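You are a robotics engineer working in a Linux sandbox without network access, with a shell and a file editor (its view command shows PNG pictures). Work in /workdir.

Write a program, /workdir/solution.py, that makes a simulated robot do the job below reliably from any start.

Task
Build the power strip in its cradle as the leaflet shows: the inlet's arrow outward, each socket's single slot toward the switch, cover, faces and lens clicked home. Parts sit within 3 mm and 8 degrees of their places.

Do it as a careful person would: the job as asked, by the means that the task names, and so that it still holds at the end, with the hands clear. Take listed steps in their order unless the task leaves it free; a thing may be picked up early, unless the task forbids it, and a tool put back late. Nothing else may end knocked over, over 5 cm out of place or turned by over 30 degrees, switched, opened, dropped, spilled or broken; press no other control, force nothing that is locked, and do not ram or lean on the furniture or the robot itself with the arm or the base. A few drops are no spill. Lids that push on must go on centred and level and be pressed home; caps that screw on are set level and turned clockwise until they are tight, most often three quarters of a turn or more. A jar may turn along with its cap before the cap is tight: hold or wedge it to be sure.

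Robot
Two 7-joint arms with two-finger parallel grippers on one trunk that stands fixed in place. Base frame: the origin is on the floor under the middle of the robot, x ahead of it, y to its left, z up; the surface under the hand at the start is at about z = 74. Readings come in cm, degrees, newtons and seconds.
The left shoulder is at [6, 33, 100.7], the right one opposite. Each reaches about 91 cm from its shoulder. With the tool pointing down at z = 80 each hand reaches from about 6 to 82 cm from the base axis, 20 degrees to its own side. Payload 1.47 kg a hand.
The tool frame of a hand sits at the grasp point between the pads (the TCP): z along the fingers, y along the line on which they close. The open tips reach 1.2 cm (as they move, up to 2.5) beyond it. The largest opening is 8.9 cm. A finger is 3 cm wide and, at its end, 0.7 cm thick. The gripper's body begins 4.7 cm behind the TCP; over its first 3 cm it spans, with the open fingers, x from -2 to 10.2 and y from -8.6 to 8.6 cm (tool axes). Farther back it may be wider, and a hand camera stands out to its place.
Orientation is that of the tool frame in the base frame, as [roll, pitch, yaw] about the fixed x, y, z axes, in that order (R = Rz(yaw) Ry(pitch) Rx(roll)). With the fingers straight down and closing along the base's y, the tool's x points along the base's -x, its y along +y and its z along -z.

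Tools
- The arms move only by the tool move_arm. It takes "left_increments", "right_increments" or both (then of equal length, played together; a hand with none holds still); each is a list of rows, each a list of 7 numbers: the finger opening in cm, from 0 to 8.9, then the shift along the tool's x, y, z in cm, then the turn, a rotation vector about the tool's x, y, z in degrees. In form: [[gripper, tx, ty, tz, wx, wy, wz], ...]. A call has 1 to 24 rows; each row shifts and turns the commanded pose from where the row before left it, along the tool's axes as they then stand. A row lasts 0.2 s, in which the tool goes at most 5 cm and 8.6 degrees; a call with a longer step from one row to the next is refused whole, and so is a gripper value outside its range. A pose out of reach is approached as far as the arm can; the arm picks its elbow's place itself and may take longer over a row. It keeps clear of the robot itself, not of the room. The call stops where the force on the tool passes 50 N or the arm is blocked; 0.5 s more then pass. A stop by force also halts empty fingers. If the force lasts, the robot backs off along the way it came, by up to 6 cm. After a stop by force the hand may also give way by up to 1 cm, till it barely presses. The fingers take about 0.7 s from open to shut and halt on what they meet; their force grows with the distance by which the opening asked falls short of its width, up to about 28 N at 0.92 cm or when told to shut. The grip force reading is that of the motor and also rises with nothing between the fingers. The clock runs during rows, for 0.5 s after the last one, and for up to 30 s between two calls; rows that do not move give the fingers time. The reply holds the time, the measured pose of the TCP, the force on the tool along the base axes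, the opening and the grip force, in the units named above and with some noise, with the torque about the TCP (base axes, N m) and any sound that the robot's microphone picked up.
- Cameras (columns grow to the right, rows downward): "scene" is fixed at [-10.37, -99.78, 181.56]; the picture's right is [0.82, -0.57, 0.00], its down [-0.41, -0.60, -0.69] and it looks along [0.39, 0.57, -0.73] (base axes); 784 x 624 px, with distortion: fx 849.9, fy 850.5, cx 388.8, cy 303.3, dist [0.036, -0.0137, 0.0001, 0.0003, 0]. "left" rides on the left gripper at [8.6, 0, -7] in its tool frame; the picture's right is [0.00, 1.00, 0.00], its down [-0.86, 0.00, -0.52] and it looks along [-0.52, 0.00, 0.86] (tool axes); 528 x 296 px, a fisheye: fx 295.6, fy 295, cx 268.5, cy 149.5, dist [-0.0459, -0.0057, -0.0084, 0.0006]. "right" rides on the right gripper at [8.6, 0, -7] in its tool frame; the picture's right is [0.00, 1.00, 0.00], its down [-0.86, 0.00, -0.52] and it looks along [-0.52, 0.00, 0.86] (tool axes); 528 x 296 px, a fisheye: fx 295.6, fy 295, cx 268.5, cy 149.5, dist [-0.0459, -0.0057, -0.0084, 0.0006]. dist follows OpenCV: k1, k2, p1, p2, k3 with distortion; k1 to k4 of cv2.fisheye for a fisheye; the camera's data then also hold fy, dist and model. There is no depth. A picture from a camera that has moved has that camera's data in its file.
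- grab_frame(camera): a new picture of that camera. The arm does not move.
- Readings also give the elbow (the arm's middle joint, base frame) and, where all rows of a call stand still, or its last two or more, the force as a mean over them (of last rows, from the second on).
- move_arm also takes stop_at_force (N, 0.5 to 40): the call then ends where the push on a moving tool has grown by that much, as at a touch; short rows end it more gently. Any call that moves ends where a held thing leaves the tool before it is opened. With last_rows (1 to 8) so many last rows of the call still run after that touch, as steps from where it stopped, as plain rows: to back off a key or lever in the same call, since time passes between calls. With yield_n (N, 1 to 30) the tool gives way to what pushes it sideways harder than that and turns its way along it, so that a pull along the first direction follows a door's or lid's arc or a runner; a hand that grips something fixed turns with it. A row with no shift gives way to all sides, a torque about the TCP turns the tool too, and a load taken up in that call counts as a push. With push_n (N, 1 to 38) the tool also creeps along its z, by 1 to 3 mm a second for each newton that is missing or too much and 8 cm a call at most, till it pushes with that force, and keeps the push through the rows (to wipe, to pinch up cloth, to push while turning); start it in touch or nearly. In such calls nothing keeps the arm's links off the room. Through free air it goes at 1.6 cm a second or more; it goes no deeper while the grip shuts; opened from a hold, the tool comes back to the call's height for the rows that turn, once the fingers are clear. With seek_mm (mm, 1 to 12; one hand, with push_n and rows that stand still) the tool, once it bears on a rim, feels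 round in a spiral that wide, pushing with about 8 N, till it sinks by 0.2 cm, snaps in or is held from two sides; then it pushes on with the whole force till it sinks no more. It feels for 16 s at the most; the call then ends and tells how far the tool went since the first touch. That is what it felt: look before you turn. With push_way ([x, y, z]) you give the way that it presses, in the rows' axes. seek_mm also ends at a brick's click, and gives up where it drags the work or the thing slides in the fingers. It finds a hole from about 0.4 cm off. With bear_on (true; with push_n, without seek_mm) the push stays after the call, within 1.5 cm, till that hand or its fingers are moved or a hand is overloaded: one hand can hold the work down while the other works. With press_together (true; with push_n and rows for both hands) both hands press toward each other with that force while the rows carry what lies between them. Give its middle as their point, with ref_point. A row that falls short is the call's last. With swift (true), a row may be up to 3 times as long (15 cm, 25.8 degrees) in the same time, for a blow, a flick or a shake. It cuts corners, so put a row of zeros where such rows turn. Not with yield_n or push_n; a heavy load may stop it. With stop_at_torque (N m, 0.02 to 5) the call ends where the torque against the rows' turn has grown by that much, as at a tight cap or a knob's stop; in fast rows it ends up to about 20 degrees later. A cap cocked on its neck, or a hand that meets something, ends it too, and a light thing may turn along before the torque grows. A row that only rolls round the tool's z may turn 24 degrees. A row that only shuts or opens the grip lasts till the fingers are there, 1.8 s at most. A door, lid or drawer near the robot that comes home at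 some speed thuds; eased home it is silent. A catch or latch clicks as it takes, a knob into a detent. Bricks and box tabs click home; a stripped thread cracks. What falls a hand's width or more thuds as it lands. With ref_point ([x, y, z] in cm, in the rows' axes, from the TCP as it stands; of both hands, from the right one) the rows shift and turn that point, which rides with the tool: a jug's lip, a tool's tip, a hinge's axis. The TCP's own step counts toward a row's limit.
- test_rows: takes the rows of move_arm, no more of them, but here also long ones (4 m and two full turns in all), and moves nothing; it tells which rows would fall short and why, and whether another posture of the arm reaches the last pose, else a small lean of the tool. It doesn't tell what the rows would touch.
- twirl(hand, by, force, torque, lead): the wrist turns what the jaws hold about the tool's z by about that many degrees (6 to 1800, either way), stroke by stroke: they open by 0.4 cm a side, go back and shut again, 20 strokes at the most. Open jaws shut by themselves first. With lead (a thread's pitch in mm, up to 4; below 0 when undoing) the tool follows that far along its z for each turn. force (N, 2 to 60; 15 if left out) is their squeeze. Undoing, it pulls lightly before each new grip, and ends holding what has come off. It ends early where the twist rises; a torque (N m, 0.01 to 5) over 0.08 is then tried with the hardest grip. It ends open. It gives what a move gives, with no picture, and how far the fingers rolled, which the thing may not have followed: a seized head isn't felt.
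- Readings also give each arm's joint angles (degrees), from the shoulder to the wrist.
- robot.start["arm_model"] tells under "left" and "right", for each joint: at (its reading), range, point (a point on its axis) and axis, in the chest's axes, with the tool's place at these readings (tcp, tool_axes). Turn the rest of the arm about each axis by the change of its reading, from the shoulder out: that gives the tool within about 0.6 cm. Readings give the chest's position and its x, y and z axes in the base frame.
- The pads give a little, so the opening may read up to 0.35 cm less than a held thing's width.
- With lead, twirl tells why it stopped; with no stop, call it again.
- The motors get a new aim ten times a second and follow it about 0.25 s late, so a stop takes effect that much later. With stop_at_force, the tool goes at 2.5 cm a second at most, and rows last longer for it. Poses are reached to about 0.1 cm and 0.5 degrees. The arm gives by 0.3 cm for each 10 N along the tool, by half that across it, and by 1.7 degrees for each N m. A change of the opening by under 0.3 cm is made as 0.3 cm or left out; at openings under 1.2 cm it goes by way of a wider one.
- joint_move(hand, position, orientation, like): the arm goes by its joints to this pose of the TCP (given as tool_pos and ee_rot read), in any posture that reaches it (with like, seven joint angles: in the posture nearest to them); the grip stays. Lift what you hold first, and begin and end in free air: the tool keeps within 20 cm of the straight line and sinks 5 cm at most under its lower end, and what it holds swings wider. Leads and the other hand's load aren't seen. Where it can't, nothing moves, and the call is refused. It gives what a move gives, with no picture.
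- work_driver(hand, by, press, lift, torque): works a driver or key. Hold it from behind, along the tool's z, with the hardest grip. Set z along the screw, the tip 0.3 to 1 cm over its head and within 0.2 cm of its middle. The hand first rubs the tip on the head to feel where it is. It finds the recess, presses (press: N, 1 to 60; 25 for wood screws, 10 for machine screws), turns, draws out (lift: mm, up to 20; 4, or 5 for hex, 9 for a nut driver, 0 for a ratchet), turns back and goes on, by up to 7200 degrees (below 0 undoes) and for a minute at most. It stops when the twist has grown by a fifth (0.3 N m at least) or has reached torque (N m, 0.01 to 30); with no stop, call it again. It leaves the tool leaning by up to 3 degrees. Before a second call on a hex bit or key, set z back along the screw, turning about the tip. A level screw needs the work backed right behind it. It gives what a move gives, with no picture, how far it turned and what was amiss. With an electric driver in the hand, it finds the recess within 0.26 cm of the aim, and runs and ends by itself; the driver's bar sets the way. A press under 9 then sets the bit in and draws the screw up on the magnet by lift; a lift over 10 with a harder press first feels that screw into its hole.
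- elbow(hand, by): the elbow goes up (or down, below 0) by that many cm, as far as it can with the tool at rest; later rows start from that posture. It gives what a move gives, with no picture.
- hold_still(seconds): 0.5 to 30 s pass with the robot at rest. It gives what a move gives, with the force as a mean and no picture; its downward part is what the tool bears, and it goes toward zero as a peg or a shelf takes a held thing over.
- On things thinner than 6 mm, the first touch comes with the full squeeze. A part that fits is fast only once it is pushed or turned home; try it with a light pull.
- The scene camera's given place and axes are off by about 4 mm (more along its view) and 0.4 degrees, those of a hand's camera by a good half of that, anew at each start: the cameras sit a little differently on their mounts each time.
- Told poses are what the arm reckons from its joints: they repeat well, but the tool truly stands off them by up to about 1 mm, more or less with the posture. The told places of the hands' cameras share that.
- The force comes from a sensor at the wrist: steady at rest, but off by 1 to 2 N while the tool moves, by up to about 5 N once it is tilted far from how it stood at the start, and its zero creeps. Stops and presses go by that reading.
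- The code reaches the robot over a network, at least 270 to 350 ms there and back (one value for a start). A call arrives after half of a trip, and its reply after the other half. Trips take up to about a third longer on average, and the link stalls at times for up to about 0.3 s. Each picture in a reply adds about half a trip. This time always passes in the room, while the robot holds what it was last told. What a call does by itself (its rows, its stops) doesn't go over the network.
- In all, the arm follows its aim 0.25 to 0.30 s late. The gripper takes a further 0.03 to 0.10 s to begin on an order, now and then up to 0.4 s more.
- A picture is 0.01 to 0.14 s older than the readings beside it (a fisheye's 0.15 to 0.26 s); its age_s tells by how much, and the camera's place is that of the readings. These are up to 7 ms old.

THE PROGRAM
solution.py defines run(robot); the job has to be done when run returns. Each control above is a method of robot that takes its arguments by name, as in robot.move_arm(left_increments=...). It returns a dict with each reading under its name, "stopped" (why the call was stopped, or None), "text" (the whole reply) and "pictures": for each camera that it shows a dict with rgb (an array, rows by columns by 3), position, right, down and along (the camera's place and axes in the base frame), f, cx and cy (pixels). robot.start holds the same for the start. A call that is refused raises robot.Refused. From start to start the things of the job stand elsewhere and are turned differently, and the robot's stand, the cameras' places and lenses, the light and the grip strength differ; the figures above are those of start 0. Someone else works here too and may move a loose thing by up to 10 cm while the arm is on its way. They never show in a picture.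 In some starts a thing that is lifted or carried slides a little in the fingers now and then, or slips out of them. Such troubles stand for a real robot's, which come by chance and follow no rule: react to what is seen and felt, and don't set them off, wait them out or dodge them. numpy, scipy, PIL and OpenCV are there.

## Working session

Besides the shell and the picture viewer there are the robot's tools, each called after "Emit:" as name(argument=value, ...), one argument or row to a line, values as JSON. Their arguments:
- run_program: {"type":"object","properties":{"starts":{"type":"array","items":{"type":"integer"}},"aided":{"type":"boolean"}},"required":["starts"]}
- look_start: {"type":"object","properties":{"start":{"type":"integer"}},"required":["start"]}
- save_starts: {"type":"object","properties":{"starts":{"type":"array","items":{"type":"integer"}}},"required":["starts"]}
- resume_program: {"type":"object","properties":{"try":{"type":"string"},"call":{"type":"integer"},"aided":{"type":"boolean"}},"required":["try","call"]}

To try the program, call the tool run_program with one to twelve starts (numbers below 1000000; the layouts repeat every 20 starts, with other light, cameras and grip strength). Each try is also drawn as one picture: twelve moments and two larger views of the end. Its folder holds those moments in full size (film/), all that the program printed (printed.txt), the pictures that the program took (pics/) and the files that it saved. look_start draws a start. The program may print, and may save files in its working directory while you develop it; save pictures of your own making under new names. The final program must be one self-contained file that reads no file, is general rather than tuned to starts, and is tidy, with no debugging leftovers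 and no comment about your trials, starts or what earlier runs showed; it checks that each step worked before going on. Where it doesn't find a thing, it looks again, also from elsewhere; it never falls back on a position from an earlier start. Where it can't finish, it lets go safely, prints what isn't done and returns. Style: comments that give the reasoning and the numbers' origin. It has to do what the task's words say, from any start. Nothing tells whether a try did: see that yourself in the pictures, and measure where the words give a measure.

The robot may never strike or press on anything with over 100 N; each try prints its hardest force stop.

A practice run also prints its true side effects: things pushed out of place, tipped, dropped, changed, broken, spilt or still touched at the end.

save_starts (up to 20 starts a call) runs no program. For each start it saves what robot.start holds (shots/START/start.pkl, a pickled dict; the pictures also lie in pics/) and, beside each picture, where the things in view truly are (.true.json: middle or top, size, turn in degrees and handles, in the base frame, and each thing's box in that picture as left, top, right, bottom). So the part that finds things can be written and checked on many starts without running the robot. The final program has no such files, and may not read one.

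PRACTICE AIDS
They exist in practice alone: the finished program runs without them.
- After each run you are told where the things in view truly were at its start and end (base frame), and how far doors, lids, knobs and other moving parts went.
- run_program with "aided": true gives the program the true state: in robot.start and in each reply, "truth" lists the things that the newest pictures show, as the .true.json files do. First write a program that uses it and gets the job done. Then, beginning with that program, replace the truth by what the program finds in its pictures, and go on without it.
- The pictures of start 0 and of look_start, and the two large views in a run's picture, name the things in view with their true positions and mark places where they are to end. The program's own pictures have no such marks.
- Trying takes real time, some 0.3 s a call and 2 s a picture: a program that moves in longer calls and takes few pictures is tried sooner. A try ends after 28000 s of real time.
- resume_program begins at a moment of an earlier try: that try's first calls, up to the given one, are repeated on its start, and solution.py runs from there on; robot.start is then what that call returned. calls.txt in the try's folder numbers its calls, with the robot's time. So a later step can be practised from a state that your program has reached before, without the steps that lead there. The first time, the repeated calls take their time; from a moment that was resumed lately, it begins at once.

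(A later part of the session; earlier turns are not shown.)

```bash
cd /workdir && grep -v '^    \.' runs/015_start0/printed.txt | grep -v thing | cut -c1-170 | sed -n '1,400p' | grep -v -e close -e bottom -e held -e STATE; grep heard runs/015_start0/printed.txt | cut -c1-220
```

```text
[3] swing right [-33.6 -29.7   0.9 119.4   0.6  90.2  -0.6] None
[4] swing left [-31.7 -29.6  -0.4 119.3  -0.2  90.4   0.3] None
[17] stand [[83.0, 1.0], [84.0, -32.0], [96.0, -39.5], [103.5, -39.5], [103.5, 16.0], [96.0, 16.0], [83.0, 9.5]] [-1.   -0.03 82.99]
[20] level right 0.0 [-0.1  0.   0.3]
[35] calibrated left [-0.    0.42 -0.07  0.05  0.15  0.25 -0.45 -0.31 -0.18] 0.77 5 [ 56.83 -13.35  74.  ] -90.11
[38] swing left [-31.2 -31.6  -0.7 130.6  -0.3  80.7   0.3] None
[57] calibrated right [ 0.1   0.19  0.24 -0.27  0.34 -0.2  -0.02 -0.09  0.08] 0.73 9 [ 56.81 -13.43  74.  ] -90.03
[57] stand [[82.5, 9.0], [82.5, -3.5], [83.0, -21.5], [83.5, -32.5], [94.5, -39.0], [95.5, -39.5], [103.0, -39.5], [103.0, 17.0], [96.0, 17.0]] [-1.   -0.03 82.37]
[57] PLAN shell right [ 40.31 -25.52  74.85] yaw -86.95 lean -0.0 5.6 7.4 [ 56.81 -13.43  74.75] True
[67] load [ 0.   -0.01 -0.08  0.02 -0.    0.23] 0.72 [ 0.   -0.01 -0.09  0.02 -0.1   0.23] 0.72
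[67] strip [ 0.01  0.   -0.06] 0.93
[68] touch shell [0.03 0.01 0.14] [-0.1   0.22 -0.04] [-0.5  0.1  0.2]
[72] strip [-0.01 -0.01 -0.09] 0.93
[72] after [-0.03  0.04  0.12  0.03 -0.03  0.01] 0.14 0.78
[72] PLAN rail right [ 58.43 -50.    75.25] yaw 173.44 lean -0.0 0.4 2.2 [ 54.93 -18.52  75.05] True
[82] load [-0.02 -0.01 -0.   -0.    0.03 -0.02] 0.83 [-0.01 -0.01  0.02 -0.    0.46 -0.03] 0.84
[82] strip [ 0.05 -0.05  0.06] 0.63
[83] touch rail [0.   0.09 0.27] [-0.67  0.1   0.07] [-0.1  0.8 -0.2]
[85] load [ 0.01  0.   -0.    0.   -0.01 -0.01] 0.65 [ 0.08  0.01 -0.07  0.    0.14 -0.01] 0.75
[85] strip [ 0.05 -0.08  0.1 ] 0.66
[86] touch rail [0.   0.14 0.41] [-0.23  0.3   0.04] [-2.   1.5  0.7]
[88] load [ 0.    0.    0.    0.   -0.02  0.02] 0.72 [ 0.    0.    0.    0.   -0.16  0.02] 0.72
[88] strip [ 0.06 -0.06  0.12] 0.64
[89] touch rail [0.   0.04 0.35] [-0.05  0.3   0.  ] [-0.1  0.1 -0.5]
[91] load [-0.   -0.01 -0.01 -0.    0.02  0.03] 0.8 [-0.11 -0.01  0.05 -0.   -1.55  0.02] 0.82
[91] strip [ 0.07 -0.1   0.09] 0.68
[92] touch rail [-0.05  0.06  0.42] [-0.63  0.2  -0.09] [ 0.   0.  -0.2]
[94] load [ 0.    0.   -0.    0.    0.    0.01] 0.85 [-0.    0.   -0.04  0.   -0.36  0.01] 0.85
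[94] strip [ 0.05 -0.08  0.1 ] 0.63
[95] touch rail [-0.02  0.    0.86] [ 0.17  0.4  -0.02] [-1.7  0.   0.3]
[97] load [-0.   -0.01  0.   -0.   -0.02 -0.  ] 0.83 [-0.1  -0.01  0.09 -0.   -1.52 -0.03] 0.84
[97] strip [ 0.08 -0.08  0.08] 0.68
[98] touch rail [0.03 0.01 0.38] [-0.25  0.3  -0.1 ] [-0.3 -0.1  0.2]
[100] load [-0.    0.01  0.    0.   -0.01  0.02] 0.79 [-0.01  0.01  0.01  0.   -0.62  0.02] 0.83
[100] strip [ 0.02 -0.08  0.1 ] 0.65
[101] touch rail [0.02 0.04 0.25] [ 0.54 -0.   -0.14] [-0.3  0.1  0.1]
[105] strip [0.04 0.01 0.05] 0.7
[105] after [-0.06 -0.03 -0.08  0.14 -0.31 -0.16] 0.15 0.77
[105] PLAN rail right [ 57.93 -53.74  75.25] yaw 173.13 lean -0.0 0.4 2.2 [ 58.73 -18.53  75.05] True
[115] load [-0.01 -0.    0.01 -0.   -0.04  0.01] 0.87 [-0.03 -0.    0.   -0.   -0.74  0.01] 0.89
[115] strip [ 0.05 -0.01  0.02] 0.6
[116] touch rail [0.06 0.04 0.66] [-0.14 -0.    0.18] [-0.2  0.5  0.6]
[118] load [-0.   -0.01  0.   -0.   -0.02  0.02] 0.72 [ 0.15 -0.02 -0.16 -0.    1.74  0.02] 0.77
[118] strip [ 0.01 -0.02 -0.05] 0.62
[119] touch rail [-0.    0.05  0.03] [ 0.14 -0.    0.23] [-0.2  0.2  0.6]
[123] strip [ 0.01 -0.11  0.07] 0.65
[123] after [-0.09  0.03 -0.02 -0.16 -0.43  0.15] 0.14 0.8
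[123] PLAN inlet left [61.47 33.95 75.5 ] yaw 169.65 lean -0.0 2.2 4.0 [56.87  0.79 75.05] True
[125] swing right [-31.5 -31.3  -0.4 130.4  -0.3  80.8   0.6] None
[134] load [-0.06  0.01 -0.01  0.04  0.02 -0.02] 0.74 [-0.17 -0.    0.18  0.03  0.89 -0.03] 0.88
[134] strip [ 0.1  -0.07 -0.  ] 0.74
[135] touch inlet [-0.01 -0.03  0.36] [ 0.17 -0.01  0.14] [0.4 0.3 0.4]
[136] pressed inlet [ 0.15  0.05 -0.31] [ 0.37 -0.01  0.25] [-0.9  2.   1.9]
[140] strip [ 0.1  -0.06 -0.02] 0.76
[140] after [ 0.02 -0.09 -0.06 -2.14 -0.65  0.27] 0.16 0.77
[140] PLAN switch left [52.77 10.07 76.2 ] yaw 78.6 lean -0.0 2.6 4.4 [56.86 -3.21 75.05] True
[150] load [-0.03  0.    0.   -0.05 -0.09  0.01] 0.79 [-0.05  0.    0.   -0.06 -0.62  0.02] 0.84
[150] strip [-0.   -0.05  0.13] 0.64
[151] touch switch [0.07 0.02 0.48] [-0.19  0.14  0.07] [-0.2  0.  -1.4]
[152] pressed switch [ 0.02 -0.02  0.05] [-0.09  0.14  0.07] [-0.6  0.4  0.6]
[156] strip [ 0.02 -0.05  0.04] 0.7
[156] after [ 0.03  0.05  0.04 -0.06 -0.54 -0.17] 0.08 0.82
[193] swing right [-31.2 -31.4  -0.8 130.5  -0.5  80.8   0.1] None
[202] swing right [-31.6 -31.2  -0.4 130.3  -0.3  80.9   0.1] None
[204] PLAN resistor left [68.01 30.04 74.5 ] yaw -122.64 lean -0.0 1.0 2.8 [56.85 -6.61 75.9 ] True
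[214] load [-0.05  0.   -0.01  0.    0.01  0.  ] 0.67 [-0.1   0.    0.11  0.    2.17  0.  ] 0.88
[214] strip [ 0.12 -0.01 -0.01] 0.65
[215] touch resistor [-0.04 -0.05 -0.06] [-0.1   0.27  0.02] [-0.1 -0.2  0.6]
[219] strip [ 0.04 -0.    0.13] 0.68
[219] after [ 0.07 -0.03 -0.16 -2.81 -0.52  0.24] 0.23 0.79
[219] PLAN contact block right [42.56 17.29 75.04] yaw 112.73 lean -0.0 3.0 4.8 [ 56.81 -26.41  75.05] True
[222] swing left [-31.6 -31.4  -0.4 130.5  -0.2  80.8   0.2] None
[231] load [ 0.05 -0.    0.03 -0.    0.    0.01] 0.43 [-0.07 -0.01  0.22 -0.01 -0.54  0.01] 0.61
[231] strip [-0.05  0.02  0.17] 0.68
[232] touch contact block [0.07 0.   0.04] [-0.01  0.04  0.23] [-0.4 -0.2 -0.1]
[233] pressed contact block [ 0.04  0.   -0.02] [-0.21  0.14  0.03] [-0.7 -0.6  1. ]
[237] strip [-0.03  0.01  0.15] 0.64
[237] after [-0.02 -0.01 -0.05  0.53  1.37  0.5 ] 0.11 0.59
[237] PLAN contact block right [41.31  8.39 75.04] yaw -149.84 lean -0.0 3.0 4.8 [ 56.82 -21.21  75.05] True
[247] load [-0.02 -0.   -0.01  0.01 -0.05 -0.  ] 0.63 [-0.03 -0.   -0.01  0.01 -0.86  0.  ] 0.65
[247] strip [-0.01  0.03  0.17] 0.57
[248] touch contact block [ 0.01 -0.02  0.32] [ 0.01 -0.05  0.04] [-0.2 -0.1 -0.2]
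[249] pressed contact block [0.04 0.07 0.01] [-0.19  0.05 -0.06] [-0.9 -0.4  1.1]
[253] strip [-0.02  0.03  0.04] 0.63
[253] after [ 0.02 -0.   -0.05  0.74  0.46  0.66] 0.09 0.6
[253] PLAN contact block right [45.46 -4.81 75.04] yaw 77.26 lean -0.0 3.0 4.8 [ 56.83 -16.01  75.05] True
[263] load [-0.01 -0.    0.01 -0.02 -0.02  0.04] 0.59 [-0.03 -0.    0.03 -0.02 -1.01  0.04] 0.64
[263] strip [-0.02  0.02  0.05] 0.6
[264] touch contact block [0.01 0.06 0.03] [ 0.08 -0.18 -0.19] [-0.3 -0.1  0. ]
[265] pressed contact block [0.01 0.01 0.01] [-0.12 -0.08 -0.09] [-1.  -0.3  1. ]
[269] strip [-0.02  0.02  0.09] 0.63
[269] after [-0.   -0.03 -0.05  0.3   1.63  0.06] 0.11 0.62
[269] PLAN contact block right [ 75.41 -11.76  75.04] yaw -157.8 lean 10.0 2.65 4.45 [44.  0. 74.] False
[278] load [-0.03 -0.02 -0.    0.   -0.07  0.  ] 0.45 [-0.05 -0.01  0.03  0.01 -0.76 -0.01] 0.47
[281] PLAN contact block right [44.    0.   75.04] yaw 136.16 lean -0.0 3.0 4.8 [ 56.84 -10.81  75.05] True
[292] load [ 0.11  0.    0.02  0.01  0.04 -0.01] 0.43 [-0.   -0.01  0.21 -0.01  2.    0.02] 0.52
[292] strip [0.04 0.04 0.1 ] 0.62
[293] touch contact block [-0.02  0.03  0.32] [-0.19 -0.2  -0.01] [ 0.  -0.6 -0.1]
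[294] pressed contact block [ 0.06  0.   -0.02] [-0.19 -0.2   0.09] [-0.1 -0.5  0.9]
[298] strip [0.03 0.03 0.11] 0.63
[298] after [-0.02  0.   -0.    0.06  0.15 -0.1 ] 0.03 0.65
[298] PLAN shutter right [43.18 24.22 74.6 ] yaw 94.87 lean -0.0 2.0 3.8 [ 56.81 -26.41  76.75] True
[310] load [-0.02  0.02  0.    0.    0.01  0.  ] 0.64 [-0.22  0.    0.23  0.01  0.06 -0.01] 0.85
[310] strip [0.05 0.05 0.09] 0.56
[311] touch shutter [ 0.05 -0.07  0.06] [ 0.05 -0.09  0.23] [ 0.  -0.4  0.2]
[312] pressed shutter [ 0.02 -0.05 -0.34] [0.05 0.01 0.23] [-2.1 -1.4  3.6]
[316] strip [0.02 0.04 0.04] 0.59
[316] after [ 0.    0.03  0.12 -0.13 -1.93  0.08] 0.15 0.7
[316] PLAN shutter left [66.9  20.42 74.6 ] yaw 110.09 lean 16.0 2.0 3.8 [ 56.82 -21.21  76.75] True
[318] swing right [-31.6 -31.3  -0.5 130.3  -0.3  80.8   0.3] None
[327] load [-0.02 -0.01 -0.   -0.01 -0.02  0.01] 0.75 [-0.02 -0.01 -0.01 -0.01 -0.75  0.02] 0.76
[327] strip [0.15 0.14 0.07] 0.55
[328] touch shutter [ 0.03 -0.02  0.12] [ 0.02 -0.19  0.08] [-0.1 -0.4  0.7]
[329] pressed shutter [ 0.05 -0.11  0.02] [-0.28 -0.09  0.05] [-1.2  0.2  2.1]
[333] strip [0.12 0.1  0.12] 0.55
[333] after [ 0.04  0.01  0.03  1.86 -2.47  0.03] 0.1 0.72
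[333] PLAN shutter left [67.78 25.1  74.6 ] yaw 52.81 lean -0.0 2.0 3.8 [ 56.83 -16.01  76.75] True
[343] load [-0.06  0.02 -0.01 -0.01 -0.01  0.02] 0.84 [-0.15  0.01  0.09 -0.02 -0.81  0.02] 0.88
[343] strip [0.09 0.07 0.  ] 0.56
[344] touch shutter [ 0.05 -0.08  0.14] [-0.11 -0.11 -0.11] [0.2 0.1 0.7]
[345] pressed shutter [ 0.02 -0.13 -0.17] [-0.21 -0.21 -0.21] [-0.1 -0.6  2.5]
[349] strip [0.07 0.02 0.  ] 0.59
[349] after [ 0.06  0.02  0.14  0.55 -3.32  0.01] 0.2 0.76
[349] PLAN shutter left [48.54 39.71 74.6 ] yaw 76.16 lean -0.0 2.0 3.8 [ 56.84 -10.81  76.75] True
[360] load [-0.07  0.02 -0.01  0.01  0.04 -0.01] 0.71 [-0.26  0.    0.19  0.   -0.17 -0.01] 0.85
[360] strip [ 0.05 -0.03 -0.19] 0.62
[361] touch shutter [-0.02 -0.02 -0.08] [-0.17  0.1   0.11] [ 0.1 -1.   1.1]
[362] pressed shutter [ 0.11 -0.08 -0.29] [-0.57 -0.19  0.11] [-0.8 -0.4  2.8]
[366] strip [ 0.07  0.02 -0.13] 0.65
[366] after [-0.03  0.04  0.   -0.07 -0.93 -0.11] 0.06 0.72
[366] PLAN cover right [67.8  -8.   75.52] yaw -91.11 lean -0.0 5.6 7.4 [ 56.84 -13.41  75.75] True
[368] swing left [-31.8 -31.4  -0.2 130.5  -0.1  80.8   0.2] None
[377] load [-0.03 -0.01 -0.01 -0.04 -0.13 -0.16] 0.76 [-0.04 -0.02 -0.04 -0.05 -0.52 -0.11] 0.8
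[377] strip [0. 0. 0.] 0.0
[378] touch cover [-0.    0.04  0.31] [-0.03  0.16  0.07] [-0.2  0.   0.2]
[379] pressed cover [ 0.   -0.03  0.15] [-0.03  0.16 -0.03] [-1.3 -0.9  1.2]
[383] strip [0. 0. 0.] 0.0
[383] after [ 0.04  0.01  0.14  0.11 -0.31  0.  ] 0.24 0.94
[383] PLAN socket face right [ 55.09 -37.92  74.74] yaw -179.56 lean -0.0 4.2 6.0 [ 56.84 -10.81  78.07] True
[392] load [-0.03 -0.01 -0.01 -0.05 -0.05  0.04] 0.67 [-0.11 -0.01  0.08 -0.05 -1.58  0.05] 0.72
[392] strip [ 0.02 -0.01 -0.1 ] 0.63
[393] touch socket face [0.01 0.01 0.37] [-0.05  0.15 -0.13] [-0.1 -0.2  0.9]
[394] pressed socket face [-0.01 -0.05  0.21] [-0.04  0.25 -0.03] [-1.  -0.6  0.9]
[398] strip [ 0.03  0.01 -0.04] 0.63
[398] after [-0.01  0.    0.23  0.53  1.06 -0.2 ] 0.29 0.9
[398] PLAN socket face right [ 48.1  -66.4   74.74] yaw 132.2 lean -0.0 4.2 6.0 [ 56.83 -16.01  78.07] True
[408] load [-0.   -0.    0.   -0.01 -0.07  0.05] 0.65 [-0.04  0.01  0.06 -0.   -1.72  0.01] 0.74
[408] strip [-0.03 -0.05  0.03] 0.67
[409] touch socket face [-0.    0.04  0.36] [ 0.08 -0.1  -0.03] [-0.3  0.   1. ]
[410] pressed socket face [0.04 0.01 0.11] [-0.22  0.1  -0.03] [-1.6 -0.6  1.3]
[414] strip [-0.01 -0.07  0.15] 0.7
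[414] after [ 0.06 -0.02  0.   -0.27 -0.96 -0.08] 0.07 0.84
[414] PLAN socket face right [ 73.99 -33.18  74.74] yaw -24.06 lean -0.0 4.2 6.0 [ 56.82 -21.21  78.07] True
[423] load [ 0.03 -0.    0.    0.   -0.02  0.01] 0.66 [-0.    0.01  0.06 -0.02 -1.46  0.01] 0.75
[423] strip [-0.01 -0.07  0.1 ] 0.57
[424] touch socket face [0.04 0.04 0.34] [-0.16 -0.12  0.  ] [-0.4  0.2  1. ]
[425] pressed socket face [-0.02 -0.02  0.17] [-0.46 -0.02 -0.09] [-1.7  0.2  1.3]
[429] strip [-0.01 -0.09  0.12] 0.7
[429] after [ 0.02  0.01  0.11  0.08 -0.89  0.08] 0.14 0.84
[429] PLAN socket face right [ 43.85 -57.37  74.74] yaw -0.88 lean -0.0 4.2 6.0 [ 56.81 -26.41  78.07] True
[440] load [ 0.02 -0.    0.   -0.01 -0.03  0.02] 0.68 [-0.03  0.    0.07  0.   -1.41 -0.02] 0.73
[440] strip [-0.04 -0.08  0.03] 0.66
[441] touch socket face [0.05 0.06 0.35] [-0.13 -0.11  0.17] [-0.4  0.2  0.6]
[442] pressed socket face [ 0.02 -0.05  0.16] [-0.23 -0.01  0.07] [-1.  -0.3  0.8]
[446] strip [ 0.01 -0.1   0.08] 0.72
[446] after [ 0.05  0.02  0.18 -0.26 -2.99  0.19] 0.3 0.86
[446] PLAN lens right [ 65.85 -36.19  74.72] yaw 113.77 lean -0.0 1.5 3.3 [56.85 -6.61 78.15] True
[455] load [-0.01 -0.01 -0.   -0.    0.   -0.  ] 0.75 [-0.03 -0.01  0.02 -0.   -0.02 -0.  ] 0.75
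[455] strip [ 0.02 -0.11 -0.05] 0.51
[456] touch lens [0.02 0.09 0.28] [ 0.1  -0.1   0.06] [-0.3 -0.1  0.9]
[457] pressed lens [-0.06  0.01  0.12] [ 0.2  -0.    0.06] [-1.1 -0.4  1. ]
[461] strip [ 0.02 -0.22 -0.08] 0.62
[461] after [ 0.02 -0.02 -0.06  0.18 -1.9  -0.18] 0.09 0.87
real time 981 cpu 49
    .379 r 10 {'stop_at_force': 32.0} [ 56.85 -13.37  79.23] off [ 0.   -0.03  2.89 -0.03  0.16 -0.03] F [-1.3 -0.9  1.2] w 5.6 J [ 21. 110. -59.] stopped in row 8 (right hand): F {'heard': 'snap'}
    .394 r 10 {'stop_at_force': 32.0} [ 56.85 -10.86  81.57] off [-0.01 -0.05  2.95 -0.04  0.25 -0.03] F [-1.  -0.6  0.9] w 4.2 J [ -1. 107. 113.] stopped in row 7 (right hand): F {'heard': 'snap'}
    .410 r 10 {'stop_at_force': 32.0} [ 56.84 -16.01  81.56] off [ 0.04  0.01  2.85 -0.22  0.1  -0.03] F [-1.6 -0.6  1.3] w 4.2 J [ 17. 112. -67.] stopped in row 8 (right hand): F {'heard': 'snap'}
    .425 r 10 {'stop_at_force': 32.0} [ 56.82 -21.39  81.6 ] off [-0.02 -0.02  2.91 -0.46 -0.02 -0.09] F [-1.7  0.2  1.3] w 4.2 J [ 17. 116. -72.] stopped in row 7 (right hand): F {'heard': 'snap'}
    .442 r 10 {'stop_at_force': 32.0} [ 56.85 -26.47  81.63] off [ 0.02 -0.05  2.9  -0.23 -0.01  0.07] F [-1.  -0.3  0.8] w 4.2 J [ 14. 118. -78.] stopped in row 8 (right hand): F {'heard': 'snap'}
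    .457 r 10 {'stop_at_force': 32.0} [56.84 -6.65 81.69] off [-0.06  0.01  2.86  0.2  -0.    0.06] F [-1.1 -0.4  1. ] w 1.48 J [ 19. 102. -54.] stopped in row 8 (right hand): F {'heard': 'snap'}
```

View /workdir/runs/015_start0/film.png

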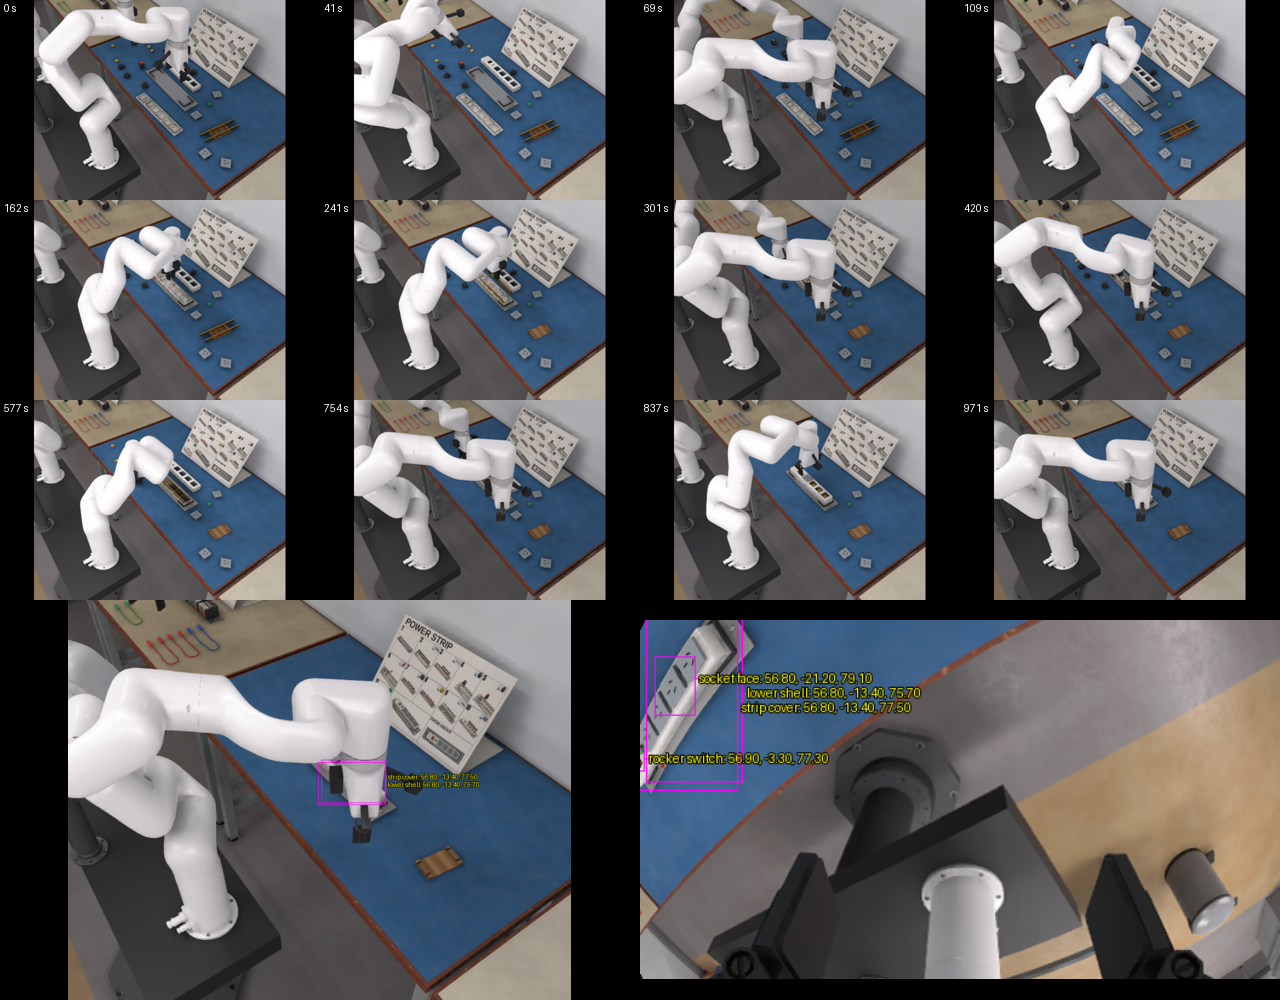

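```bash
cd /workdir && ls && wc -l src/*.py dev/*.py && cat mk.sh res.sh && cat src/a_base.py src/b_vision.py
```

```text
__pycache__
dev
mk.sh
pics
res.sh
runs
shots
solution.py
src
start0
    62 src/a_base.py
   281 src/b_vision.py
   162 src/c_parts.py
   204 src/d_find.py
   173 src/e_arm.py
    95 src/f_bench.py
   174 src/g_hands.py
    99 src/h_plan.py
   222 src/i_job.py
    22 dev/c1.py
    14 dev/e1.py
    33 dev/e2.py
    29 dev/e3.py
    28 dev/e4.py
    36 dev/e5.py
     4 dev/ed.py
    14 dev/f1.py
    38 dev/geo.py
    69 dev/hook.py
     9 dev/k1.py
    42 dev/lib.py
    43 dev/m0.py
    78 dev/m1.py
    31 dev/m2.py
    18 dev/r1.py
    11 dev/r2.py
    10 dev/sh.py
    21 dev/t1.py
     8 dev/t2.py
    10 dev/t3.py
    16 dev/t4.py
    22 dev/t5.py
    63 dev/xlib.py
    12 dev/z.py
  2153 total
#!/bin/bash
# dev build: mk.sh [extra python line]; final build: mk.sh final
cd /workdir
if [ "$1" = final ]; then cat src/*.py | grep -v '  #D$' > solution.py
else (cat src/*.py dev/hook.py; echo "DEV_STEPS=99"; echo "$1") > solution.py; fi
python3 -m py_compile solution.py && wc -l solution.py
#!/bin/bash
# res.sh RUN CALL [extra line]: dev build that goes on from that run's saved state
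cd /workdir; ./mk.sh "$3"
python3 - $1 $2 >> solution.py <<'P'
import sys,glob,base64,zlib
f=glob.glob('/workdir/runs/%03d_*/state%04d.pkl'%(int(sys.argv[1]),int(sys.argv[2])))[0]
print('RESUME=(%d,%r)'%(int(sys.argv[2]),base64.b64encode(zlib.compress(open(f,'rb').read())).decode()))
P
import collections
import copy
import functools
import itertools

import cv2
import numpy as np
from scipy import ndimage
from scipy.spatial import ConvexHull
from scipy.spatial.transform import Rotation

# --------------------------------------------------------------------------------------------------
# Poses are 4 x 4 matrices; lengths are in cm and angles in degrees.
# --------------------------------------------------------------------------------------------------

inv = np.linalg.inv
norm = np.linalg.norm


def shift(x=0.0, y=0.0, z=0.0):
    T = np.eye(4)
    T[:3, 3] = x, y, z
    return T


def turn(x=0.0, y=0.0, z=0.0):
    """The pose turned by a rotation vector."""
    T = np.eye(4)
    T[:3, :3] = cv2.Rodrigues(np.radians(np.array([x, y, z], float)))[0]
    return T


def twist(v):
    """Six numbers (shift, rotation vector) as a pose."""
    return shift(*v[:3]) @ turn(*v[3:])


def untwist(T):
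    return np.r_[T[:3, 3], Rotation.from_matrix(T[:3, :3]).as_rotvec(degrees=True)]


def apply(T, points):
    return np.asarray(points, float) @ T[:3, :3].T + T[:3, 3]


def wrap(angle):
    return (angle + 180.0) % 360.0 - 180.0


def heading(T):
    """The turn about the vertical, read from the y axis, which a lean of the tool leaves level."""
    return np.degrees(np.arctan2(-T[0, 1], T[1, 1]))


def tool_pose(position, yaw, lean=0.0):
    """Fingers down. At yaw 0 the camera is on the -x side; a lean above 0 lifts it over the tips."""
    return shift(*position) @ turn(z=yaw) @ turn(y=180.0 + lean)


def lean_of(T):
    R = (turn(z=-heading(T)) @ T)[:3, :3]
    return np.degrees(np.arctan2(-R[0, 2], -R[2, 2]))


# --------------------------------------------------------------------------------------------------
# Seeing: the edges of a known shape are fitted to the edges in the pictures
# --------------------------------------------------------------------------------------------------

def box(sx, sy, z0, z1, x=0.0, y=0.0, bevel=(0, 0, 0, 0), bevel_height=0.0):
    """The corners of a box; bevel draws its top in on the -x, +x, -y and +y side."""
    xs, ys = (x - sx / 2, x + sx / 2), (y - sy / 2, y + sy / 2)
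    top = itertools.product((xs[0] + bevel[0], xs[1] - bevel[1]), (ys[0] + bevel[2], ys[1] - bevel[3]), (z1,))
    return np.array(list(itertools.product(xs, ys, (z0, z1 - bevel_height))) + list(top))


def drum(radius, z0, z1, sides=20):
    a = np.arange(sides) * 2 * np.pi / sides
    return np.array([(radius * np.cos(t), radius * np.sin(t), z) for t in a for z in (z0, z1)])


def hidden(planes, eye, points):
    """Which points lie behind or inside one of the convex solids given by their planes (solids, n, 4)."""
    at_points = planes[..., :3] @ points.T.astype(np.float32) + planes[..., 3:]
    rate = (planes[..., :3] @ eye.astype(np.float32) + planes[..., 3])[..., None] - at_points
    cross = -at_points / np.where(np.abs(rate) < 1e-6, 1e-6, rate)
    enter = np.where(rate <= -1e-6, cross, 0).max(1)
    leave = np.where(rate > -1e-6, cross, 1).min(1)
    return (enter < leave).any(0)


class Shape:
    """Convex solids, and points along their edges and round the polygons printed on their level faces."""

    def __init__(self, solids, prints=(), step=0.15, plain=(), rounding=0.0):
        """Solids numbered in plain only hide things; rounding is the radius of the first solid's edges."""
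        self.solids = solids
        corners = np.vstack(solids)
        self.low, self.high = corners.min(0), corners.max(0)
        hulls = [ConvexHull(s) for s in solids]
        faces = [np.unique(h.equations.round(5), axis=0) for h in hulls]
        most = max(map(len, faces))
        planes = np.array([np.vstack([f] + [f[:1]] * (most - len(f))) for f in faces], np.float32)
        self.planes = planes + np.float32([0, 0, 0, 0.012])  # drawn in, so that no edge hides itself
        self.bounds = np.float32([np.c_[np.vstack([np.eye(3), -np.eye(3)]), np.r_[-self.high, self.low]]])
        up = np.array([0, 0, 1.0])
        edges = [(a, b, up, up, -1) for p in prints for a, b in zip(p, np.roll(p, 1, 0))]
        for k, h in enumerate(hulls):
            for i, j in zip(np.repeat(np.arange(len(h.simplices)), 3), h.neighbors.ravel()):
                n1, n2 = h.equations[i, :3], h.equations[j, :3]
                if i < j and n1 @ n2 < 0.9999 and k not in plain:
                    edges.append((*h.points[np.intersect1d(h.simplices[i], h.simplices[j])], n1, n2, k))
        rows = []
        for number, (a, b, n1, n2, k) in enumerate(edges):
            length = norm(b - a)
            margin = min(0.08, length / 2)  # corners are blurred
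            n = max(int((length - 2 * margin) / step) + 1, 3 * (k < 0))
            for t in margin + (np.arange(n) + 0.5) / n * (length - 2 * margin):
                rows.append(np.r_[a + (b - a) * t / length, (b - a) / length, n1, n2, k, number])
        rows = np.array(rows).reshape(-1, 14)
        # Where an edge runs in or along another solid there is no line to be seen.
        inside = (planes[..., :3] @ rows[:, :3].T + planes[..., 3:]).max(1) < 0.01
        rows = rows[(inside.sum(0) <= 1) | (rows[:, 12] < 0)]
        self.points, self.tangents, self.side1, self.side2 = np.split(rows[:, :12], 4, axis=1)
        self.edge_number = rows[:, 13].astype(int)
        self.rounding = rounding * (rows[:, 12:13] == 0)
        # The facets of a round thing show only at its outline.
        self.smooth = ((self.side1 * self.side2).sum(1) > 0.9) & (rows[:, 12] >= 0)

    def visible(self, eye):
        """The edge points seen from eye (in the shape's own frame): their numbers and where they show."""
        sight = eye - self.points
        front1, front2 = (sight * self.side1).sum(1) > 0, (sight * self.side2).sum(1) > 0
        index = np.flatnonzero(np.where(self.smooth, front1 != front2, front1 | front2))
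        index = index[~hidden(self.planes, eye, self.points[index])]
        # A rounded edge shows where the sight line grazes it, or else half way round.
        corner = (self.side1 + self.side2)[index]
        graze = np.cross(self.tangents[index], sight[index])
        graze *= np.sign((graze * corner).sum(1, keepdims=True))
        out = np.where((front1 != front2)[index, None], graze, corner)
        out /= norm(out, axis=1, keepdims=True) + 1e-9
        return index, self.points[index] + self.rounding[index] * (out - corner)

    def distance(self, points, enough=2.0):
        """How near the nearest of the points (in the shape's own frame) comes, if nearer than enough."""
        near = points[((points > self.low - enough) & (points < self.high + enough)).all(1)]
        away = (self.planes[..., :3] @ near.T.astype(np.float32) + self.planes[..., 3:]).max(1)
        return away.min(initial=enough)


def gap(a, pose_a, b, pose_b):
    """The room between two shapes, up to 2 cm; below zero where they cut into each other."""
    T = inv(pose_a) @ pose_b
    return min(a.distance(apply(T, b.points)), b.distance(apply(inv(T), a.points)))


def sample(image, uv):
    """The image's values at pixel places of any shape."""
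    flat = uv.reshape(-1, 2).astype(np.float32)
    grid = np.resize(flat, (len(flat) // 256 + 1, 256, 2))
    values = cv2.remap(image, grid, None, cv2.INTER_LINEAR, borderMode=cv2.BORDER_REPLICATE)
    return values.reshape(grid.shape[0] * 256, -1)[:len(flat)].reshape(uv.shape[:-1] + image.shape[2:])


UNLIKELY = 0.008  # the support that a fit must gain to stray by one standard deviation


def clearness(contrast):
    """From 0 for the grain of a picture (2 grey levels a pixel) to 1 for any plain edge."""
    return np.clip((contrast - 2.0) / 10.0, 0, 1)


def told_pose(picture):
    T = shift(*picture["position"])
    T[:3, :3] = Rotation.from_matrix(np.array([picture["right"], picture["down"], picture["along"]]).T).as_matrix()
    return T


class View:
    """One picture. arm.lens is the error of the camera's told place, which calibrating finds."""

    def __init__(self, picture, arm):
        self.arm, self.data = arm, picture
        self.rgb = np.asarray(picture["rgb"])[..., :3]
        self.image = cv2.GaussianBlur(self.rgb.astype(np.float32), (0, 0), 0.6)
        self.told = told_pose(picture)
        self.tool = self.told @ inv(arm.mount)
        self.fingers = finger_shape(round(arm.width, 1))
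        self.screens = [(self.fingers, self.tool)]  # what may stand in front of the thing looked at

    @property
    def pose(self):
        return self.told @ twist(self.arm.lens)

    def pixels(self, q):
        """Points in the camera's frame to pixels, by OpenCV's fisheye model."""
        c, k = self.data, self.data["dist"]
        r = np.hypot(q[..., 0], q[..., 1]) + 1e-9
        a = np.minimum(np.arctan2(r, q[..., 2]), 1.35)  # the polynomial turns back beyond that
        b = a * a
        s = a * (1 + b * (k[0] + b * (k[1] + b * (k[2] + b * k[3])))) / r
        return np.stack([q[..., 0] * s * c["f"] + c["cx"], q[..., 1] * s * c["fy"] + c["cy"]], -1)

    def project(self, points):
        return self.pixels(apply(inv(self.pose), points))

    def within(self, uv, margin=4):
        rows, columns = self.rgb.shape[:2]
        return ((uv > margin) & (uv < (columns - 1 - margin, rows - 1 - margin))).all(-1)

    def behind(self, things):
        """The same view, knowing that these things hide what lies behind them."""
        view = copy.copy(self)
        view.screens = self.screens + [(t.kind.shape, t.pose) for t in things]
        return view

    def screened(self, points):
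        """Which points (base frame) are behind the screens."""
        behind = np.zeros(len(points), bool)
        eye = self.pose[:3, 3]
        for shape, pose in self.screens:
            back = inv(pose)
            local, local_eye = apply(back, points), apply(back, eye)
            near = np.flatnonzero(hidden(shape.bounds, local_eye, local) & ~behind)
            behind[near] = hidden(shape.planes, local_eye, local[near])
        return behind

    def slopes(self, uv, normal, reach):
        """How steeply the colour changes along each normal, at every half pixel within reach."""
        steps = np.arange(-2 * int(np.ceil(reach)) - 1, 2 * int(np.ceil(reach)) + 2) / 2
        along = normal[:, ::-1] * (1, -1)
        line = uv[:, None] + steps[None, :, None] * normal[:, None]
        profile = sum(sample(self.image, line + s * along[:, None]) for s in (-1.0, 0.0, 1.0)) / 3
        return steps[1:-1], norm(profile[:, 2:] - profile[:, :-2], axis=-1)

    def edge_offsets(self, uv, normal, reach):
        """How far along each normal the likeliest edge lies (pixels), and its contrast."""
        steps, slope = self.slopes(uv, normal, reach + 1)
        before, peak, after = slope[:, :-2], slope[:, 1:-1], slope[:, 2:]
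        merit = np.sqrt(peak) * np.exp(-(steps[1:-1] / reach) ** 2) * ((peak >= before) & (peak > after))
        best = (np.arange(len(uv)), merit.argmax(1))
        bend = np.minimum(before[best] - 2 * peak[best] + after[best], -1e-6)
        offset = steps[1:-1][best[1]] + np.clip(0.25 * (before[best] - after[best]) / bend, -0.5, 0.5)
        return offset, peak[best] * (merit[best] > 0)

    def likely_offsets(self, uv, normal, moves):
        """Up to four unlike ways to move the points together onto edges, the best first.

        moves holds their pixels per standard deviation of each unknown. Thin walls have edges side by
        side, where the nearest is often the wrong one, so many moves are drawn and the best are improved.
        """
        ways, sizes, _ = np.linalg.svd(moves, full_matrices=False)
        moves = (ways * sizes)[:, sizes > 0.2 * np.sqrt(len(uv))]
        some = slice(None, None, len(uv) // 250 + 1)
        steps, slope = self.slopes(uv[some], normal[some], min(45.0, 3 + 2.5 * norm(moves, axis=1).max()))
        peaks = clearness(slope) * (slope >= ndimage.maximum_filter1d(slope, 3))
        random = np.random.default_rng(0)
        tries = np.zeros((1, moves.shape[1]))
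        for count, scatter, blur in ((3000, 1.0, 2.0), (40, 0.25, 1.3), (40, 0.08, 1.0)):
            field = np.max([np.roll(peaks, i, 1) * np.exp(-(i / 2 / blur) ** 2) for i in range(-6, 7)], axis=0)
            near = tries + scatter * random.standard_normal((count, *tries.shape))
            near[0] = tries
            index = np.clip(np.rint(2 * (near @ moves[some].T - steps[0])).astype(int), 0, len(steps) - 1)
            merit = field[np.arange(len(field)), index].mean(-1) - UNLIKELY * (near ** 2).sum(-1)
            if len(tries) == 1:
                tries = near[np.argsort(-merit[:, 0])[:30], 0]
            else:
                tries = near[merit.argmax(0), np.arange(30)][np.argsort(-merit.max(0))]
        found = []
        for offsets in tries @ moves.T:
            if all(np.abs(offsets - other).max() > 2.5 for other in found):
                found.append(offsets)
        return found[:4]


def seen_edges(view, shape, in_camera):
    """The shape's edge points that the view shows: numbers, places, pixels and normals in the picture."""
    index, local = shape.visible(inv(in_camera)[:3, 3])
    points = apply(in_camera, local)
    uv = view.pixels(points)
    along = view.pixels(points + 0.01 * shape.tangents[index] @ in_camera[:3, :3].T) - uv
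    length = norm(along, axis=1)
    keep = view.within(uv) & (length * norm(points, axis=1) > 0.003 * view.data["f"])  # not seen end on
    keep[keep] = ~view.screened(apply(view.pose, points[keep]))
    return index[keep], local[keep], uv[keep], along[keep, ::-1] * (1, -1) / length[keep, None]


def support(view, uv, normal):
    """For each point: 1 where a clear edge runs through it, down to 0."""
    if len(uv) == 0:
        return np.zeros(0)
    offset, contrast = view.edge_offsets(uv, normal, 2)
    return clearness(contrast) * np.exp(-offset ** 2)


def linearised(terms, x):
    """For each picture: its view, the edge points' pixels and normals, and how they move with x."""
    for _, group in itertools.groupby(terms, lambda term: id(term[0].image)):
        rows = []
        for view, shape, place in group:
            T = place(x)
            _, local, uv, normal = seen_edges(view, shape, T)
            if len(uv):
                moved = np.array([apply(place(x + dx), local) for dx in np.eye(len(x)) * 1e-3])
                rows.append((uv, normal, ((view.pixels(moved) - uv) * normal).sum(-1).T * 1e3))
        if rows:
            yield (view, *map(np.vstack, zip(*rows)))


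def stepped(x, spread, J, miss, weight, scales):
    """One step of least squares that heeds the less a point, the farther it stays beyond the scale."""
    step = np.zeros(len(x))
    for scale in scales:
        w = weight / (1 + ((miss - J @ step) / scale) ** 2) ** 2
        step = np.linalg.solve(J.T @ (J * w[:, None]) + np.diag(spread ** -2.0), J.T @ (w * miss) - x / spread ** 2)
    return x + step


def refined(terms, spread, x):
    """From x to the nearest edges. Gives the new x and the mean support."""
    for reach in (2.5, 1.5, 1.5):
        seen = [(J, *view.edge_offsets(uv, normal, reach)) for view, uv, normal, J in linearised(terms, x)]
        if not seen:
            return x, 0.0
        J, miss, contrast = map(np.concatenate, zip(*seen))
        weight, last = clearness(contrast), x
        x = stepped(x, spread, J, miss, weight, [0.35 * reach] * 4)
    return x, (weight * np.exp(-(miss - J @ (x - last)) ** 2)).mean()


def fit_edges(terms, spread, search=True):
    """Find the numbers x that lay the shapes' edges on the pictures' edges; gives x and the mean support.

    Each term is (view, shape, function from x to the shape's pose in the camera's frame); spread is how
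    far each number is expected from zero.
    """
    spread = np.asarray(spread, float)
    starts = [np.zeros(len(spread))]
    seen = list(linearised(terms, starts[0])) if search else []
    for misses in zip(*(view.likely_offsets(uv, normal, J * spread) for view, uv, normal, J in seen)):
        starts.append(stepped(starts[0], spread, np.vstack([s[3] for s in seen]), np.concatenate(misses),
                              1.0, (100, 8, 4, 2)))
    fits = [refined(terms, spread, x) for x in starts]
    return max(fits, key=lambda fit: fit[1] - UNLIKELY * ((fit[0] / spread) ** 2).sum())
```

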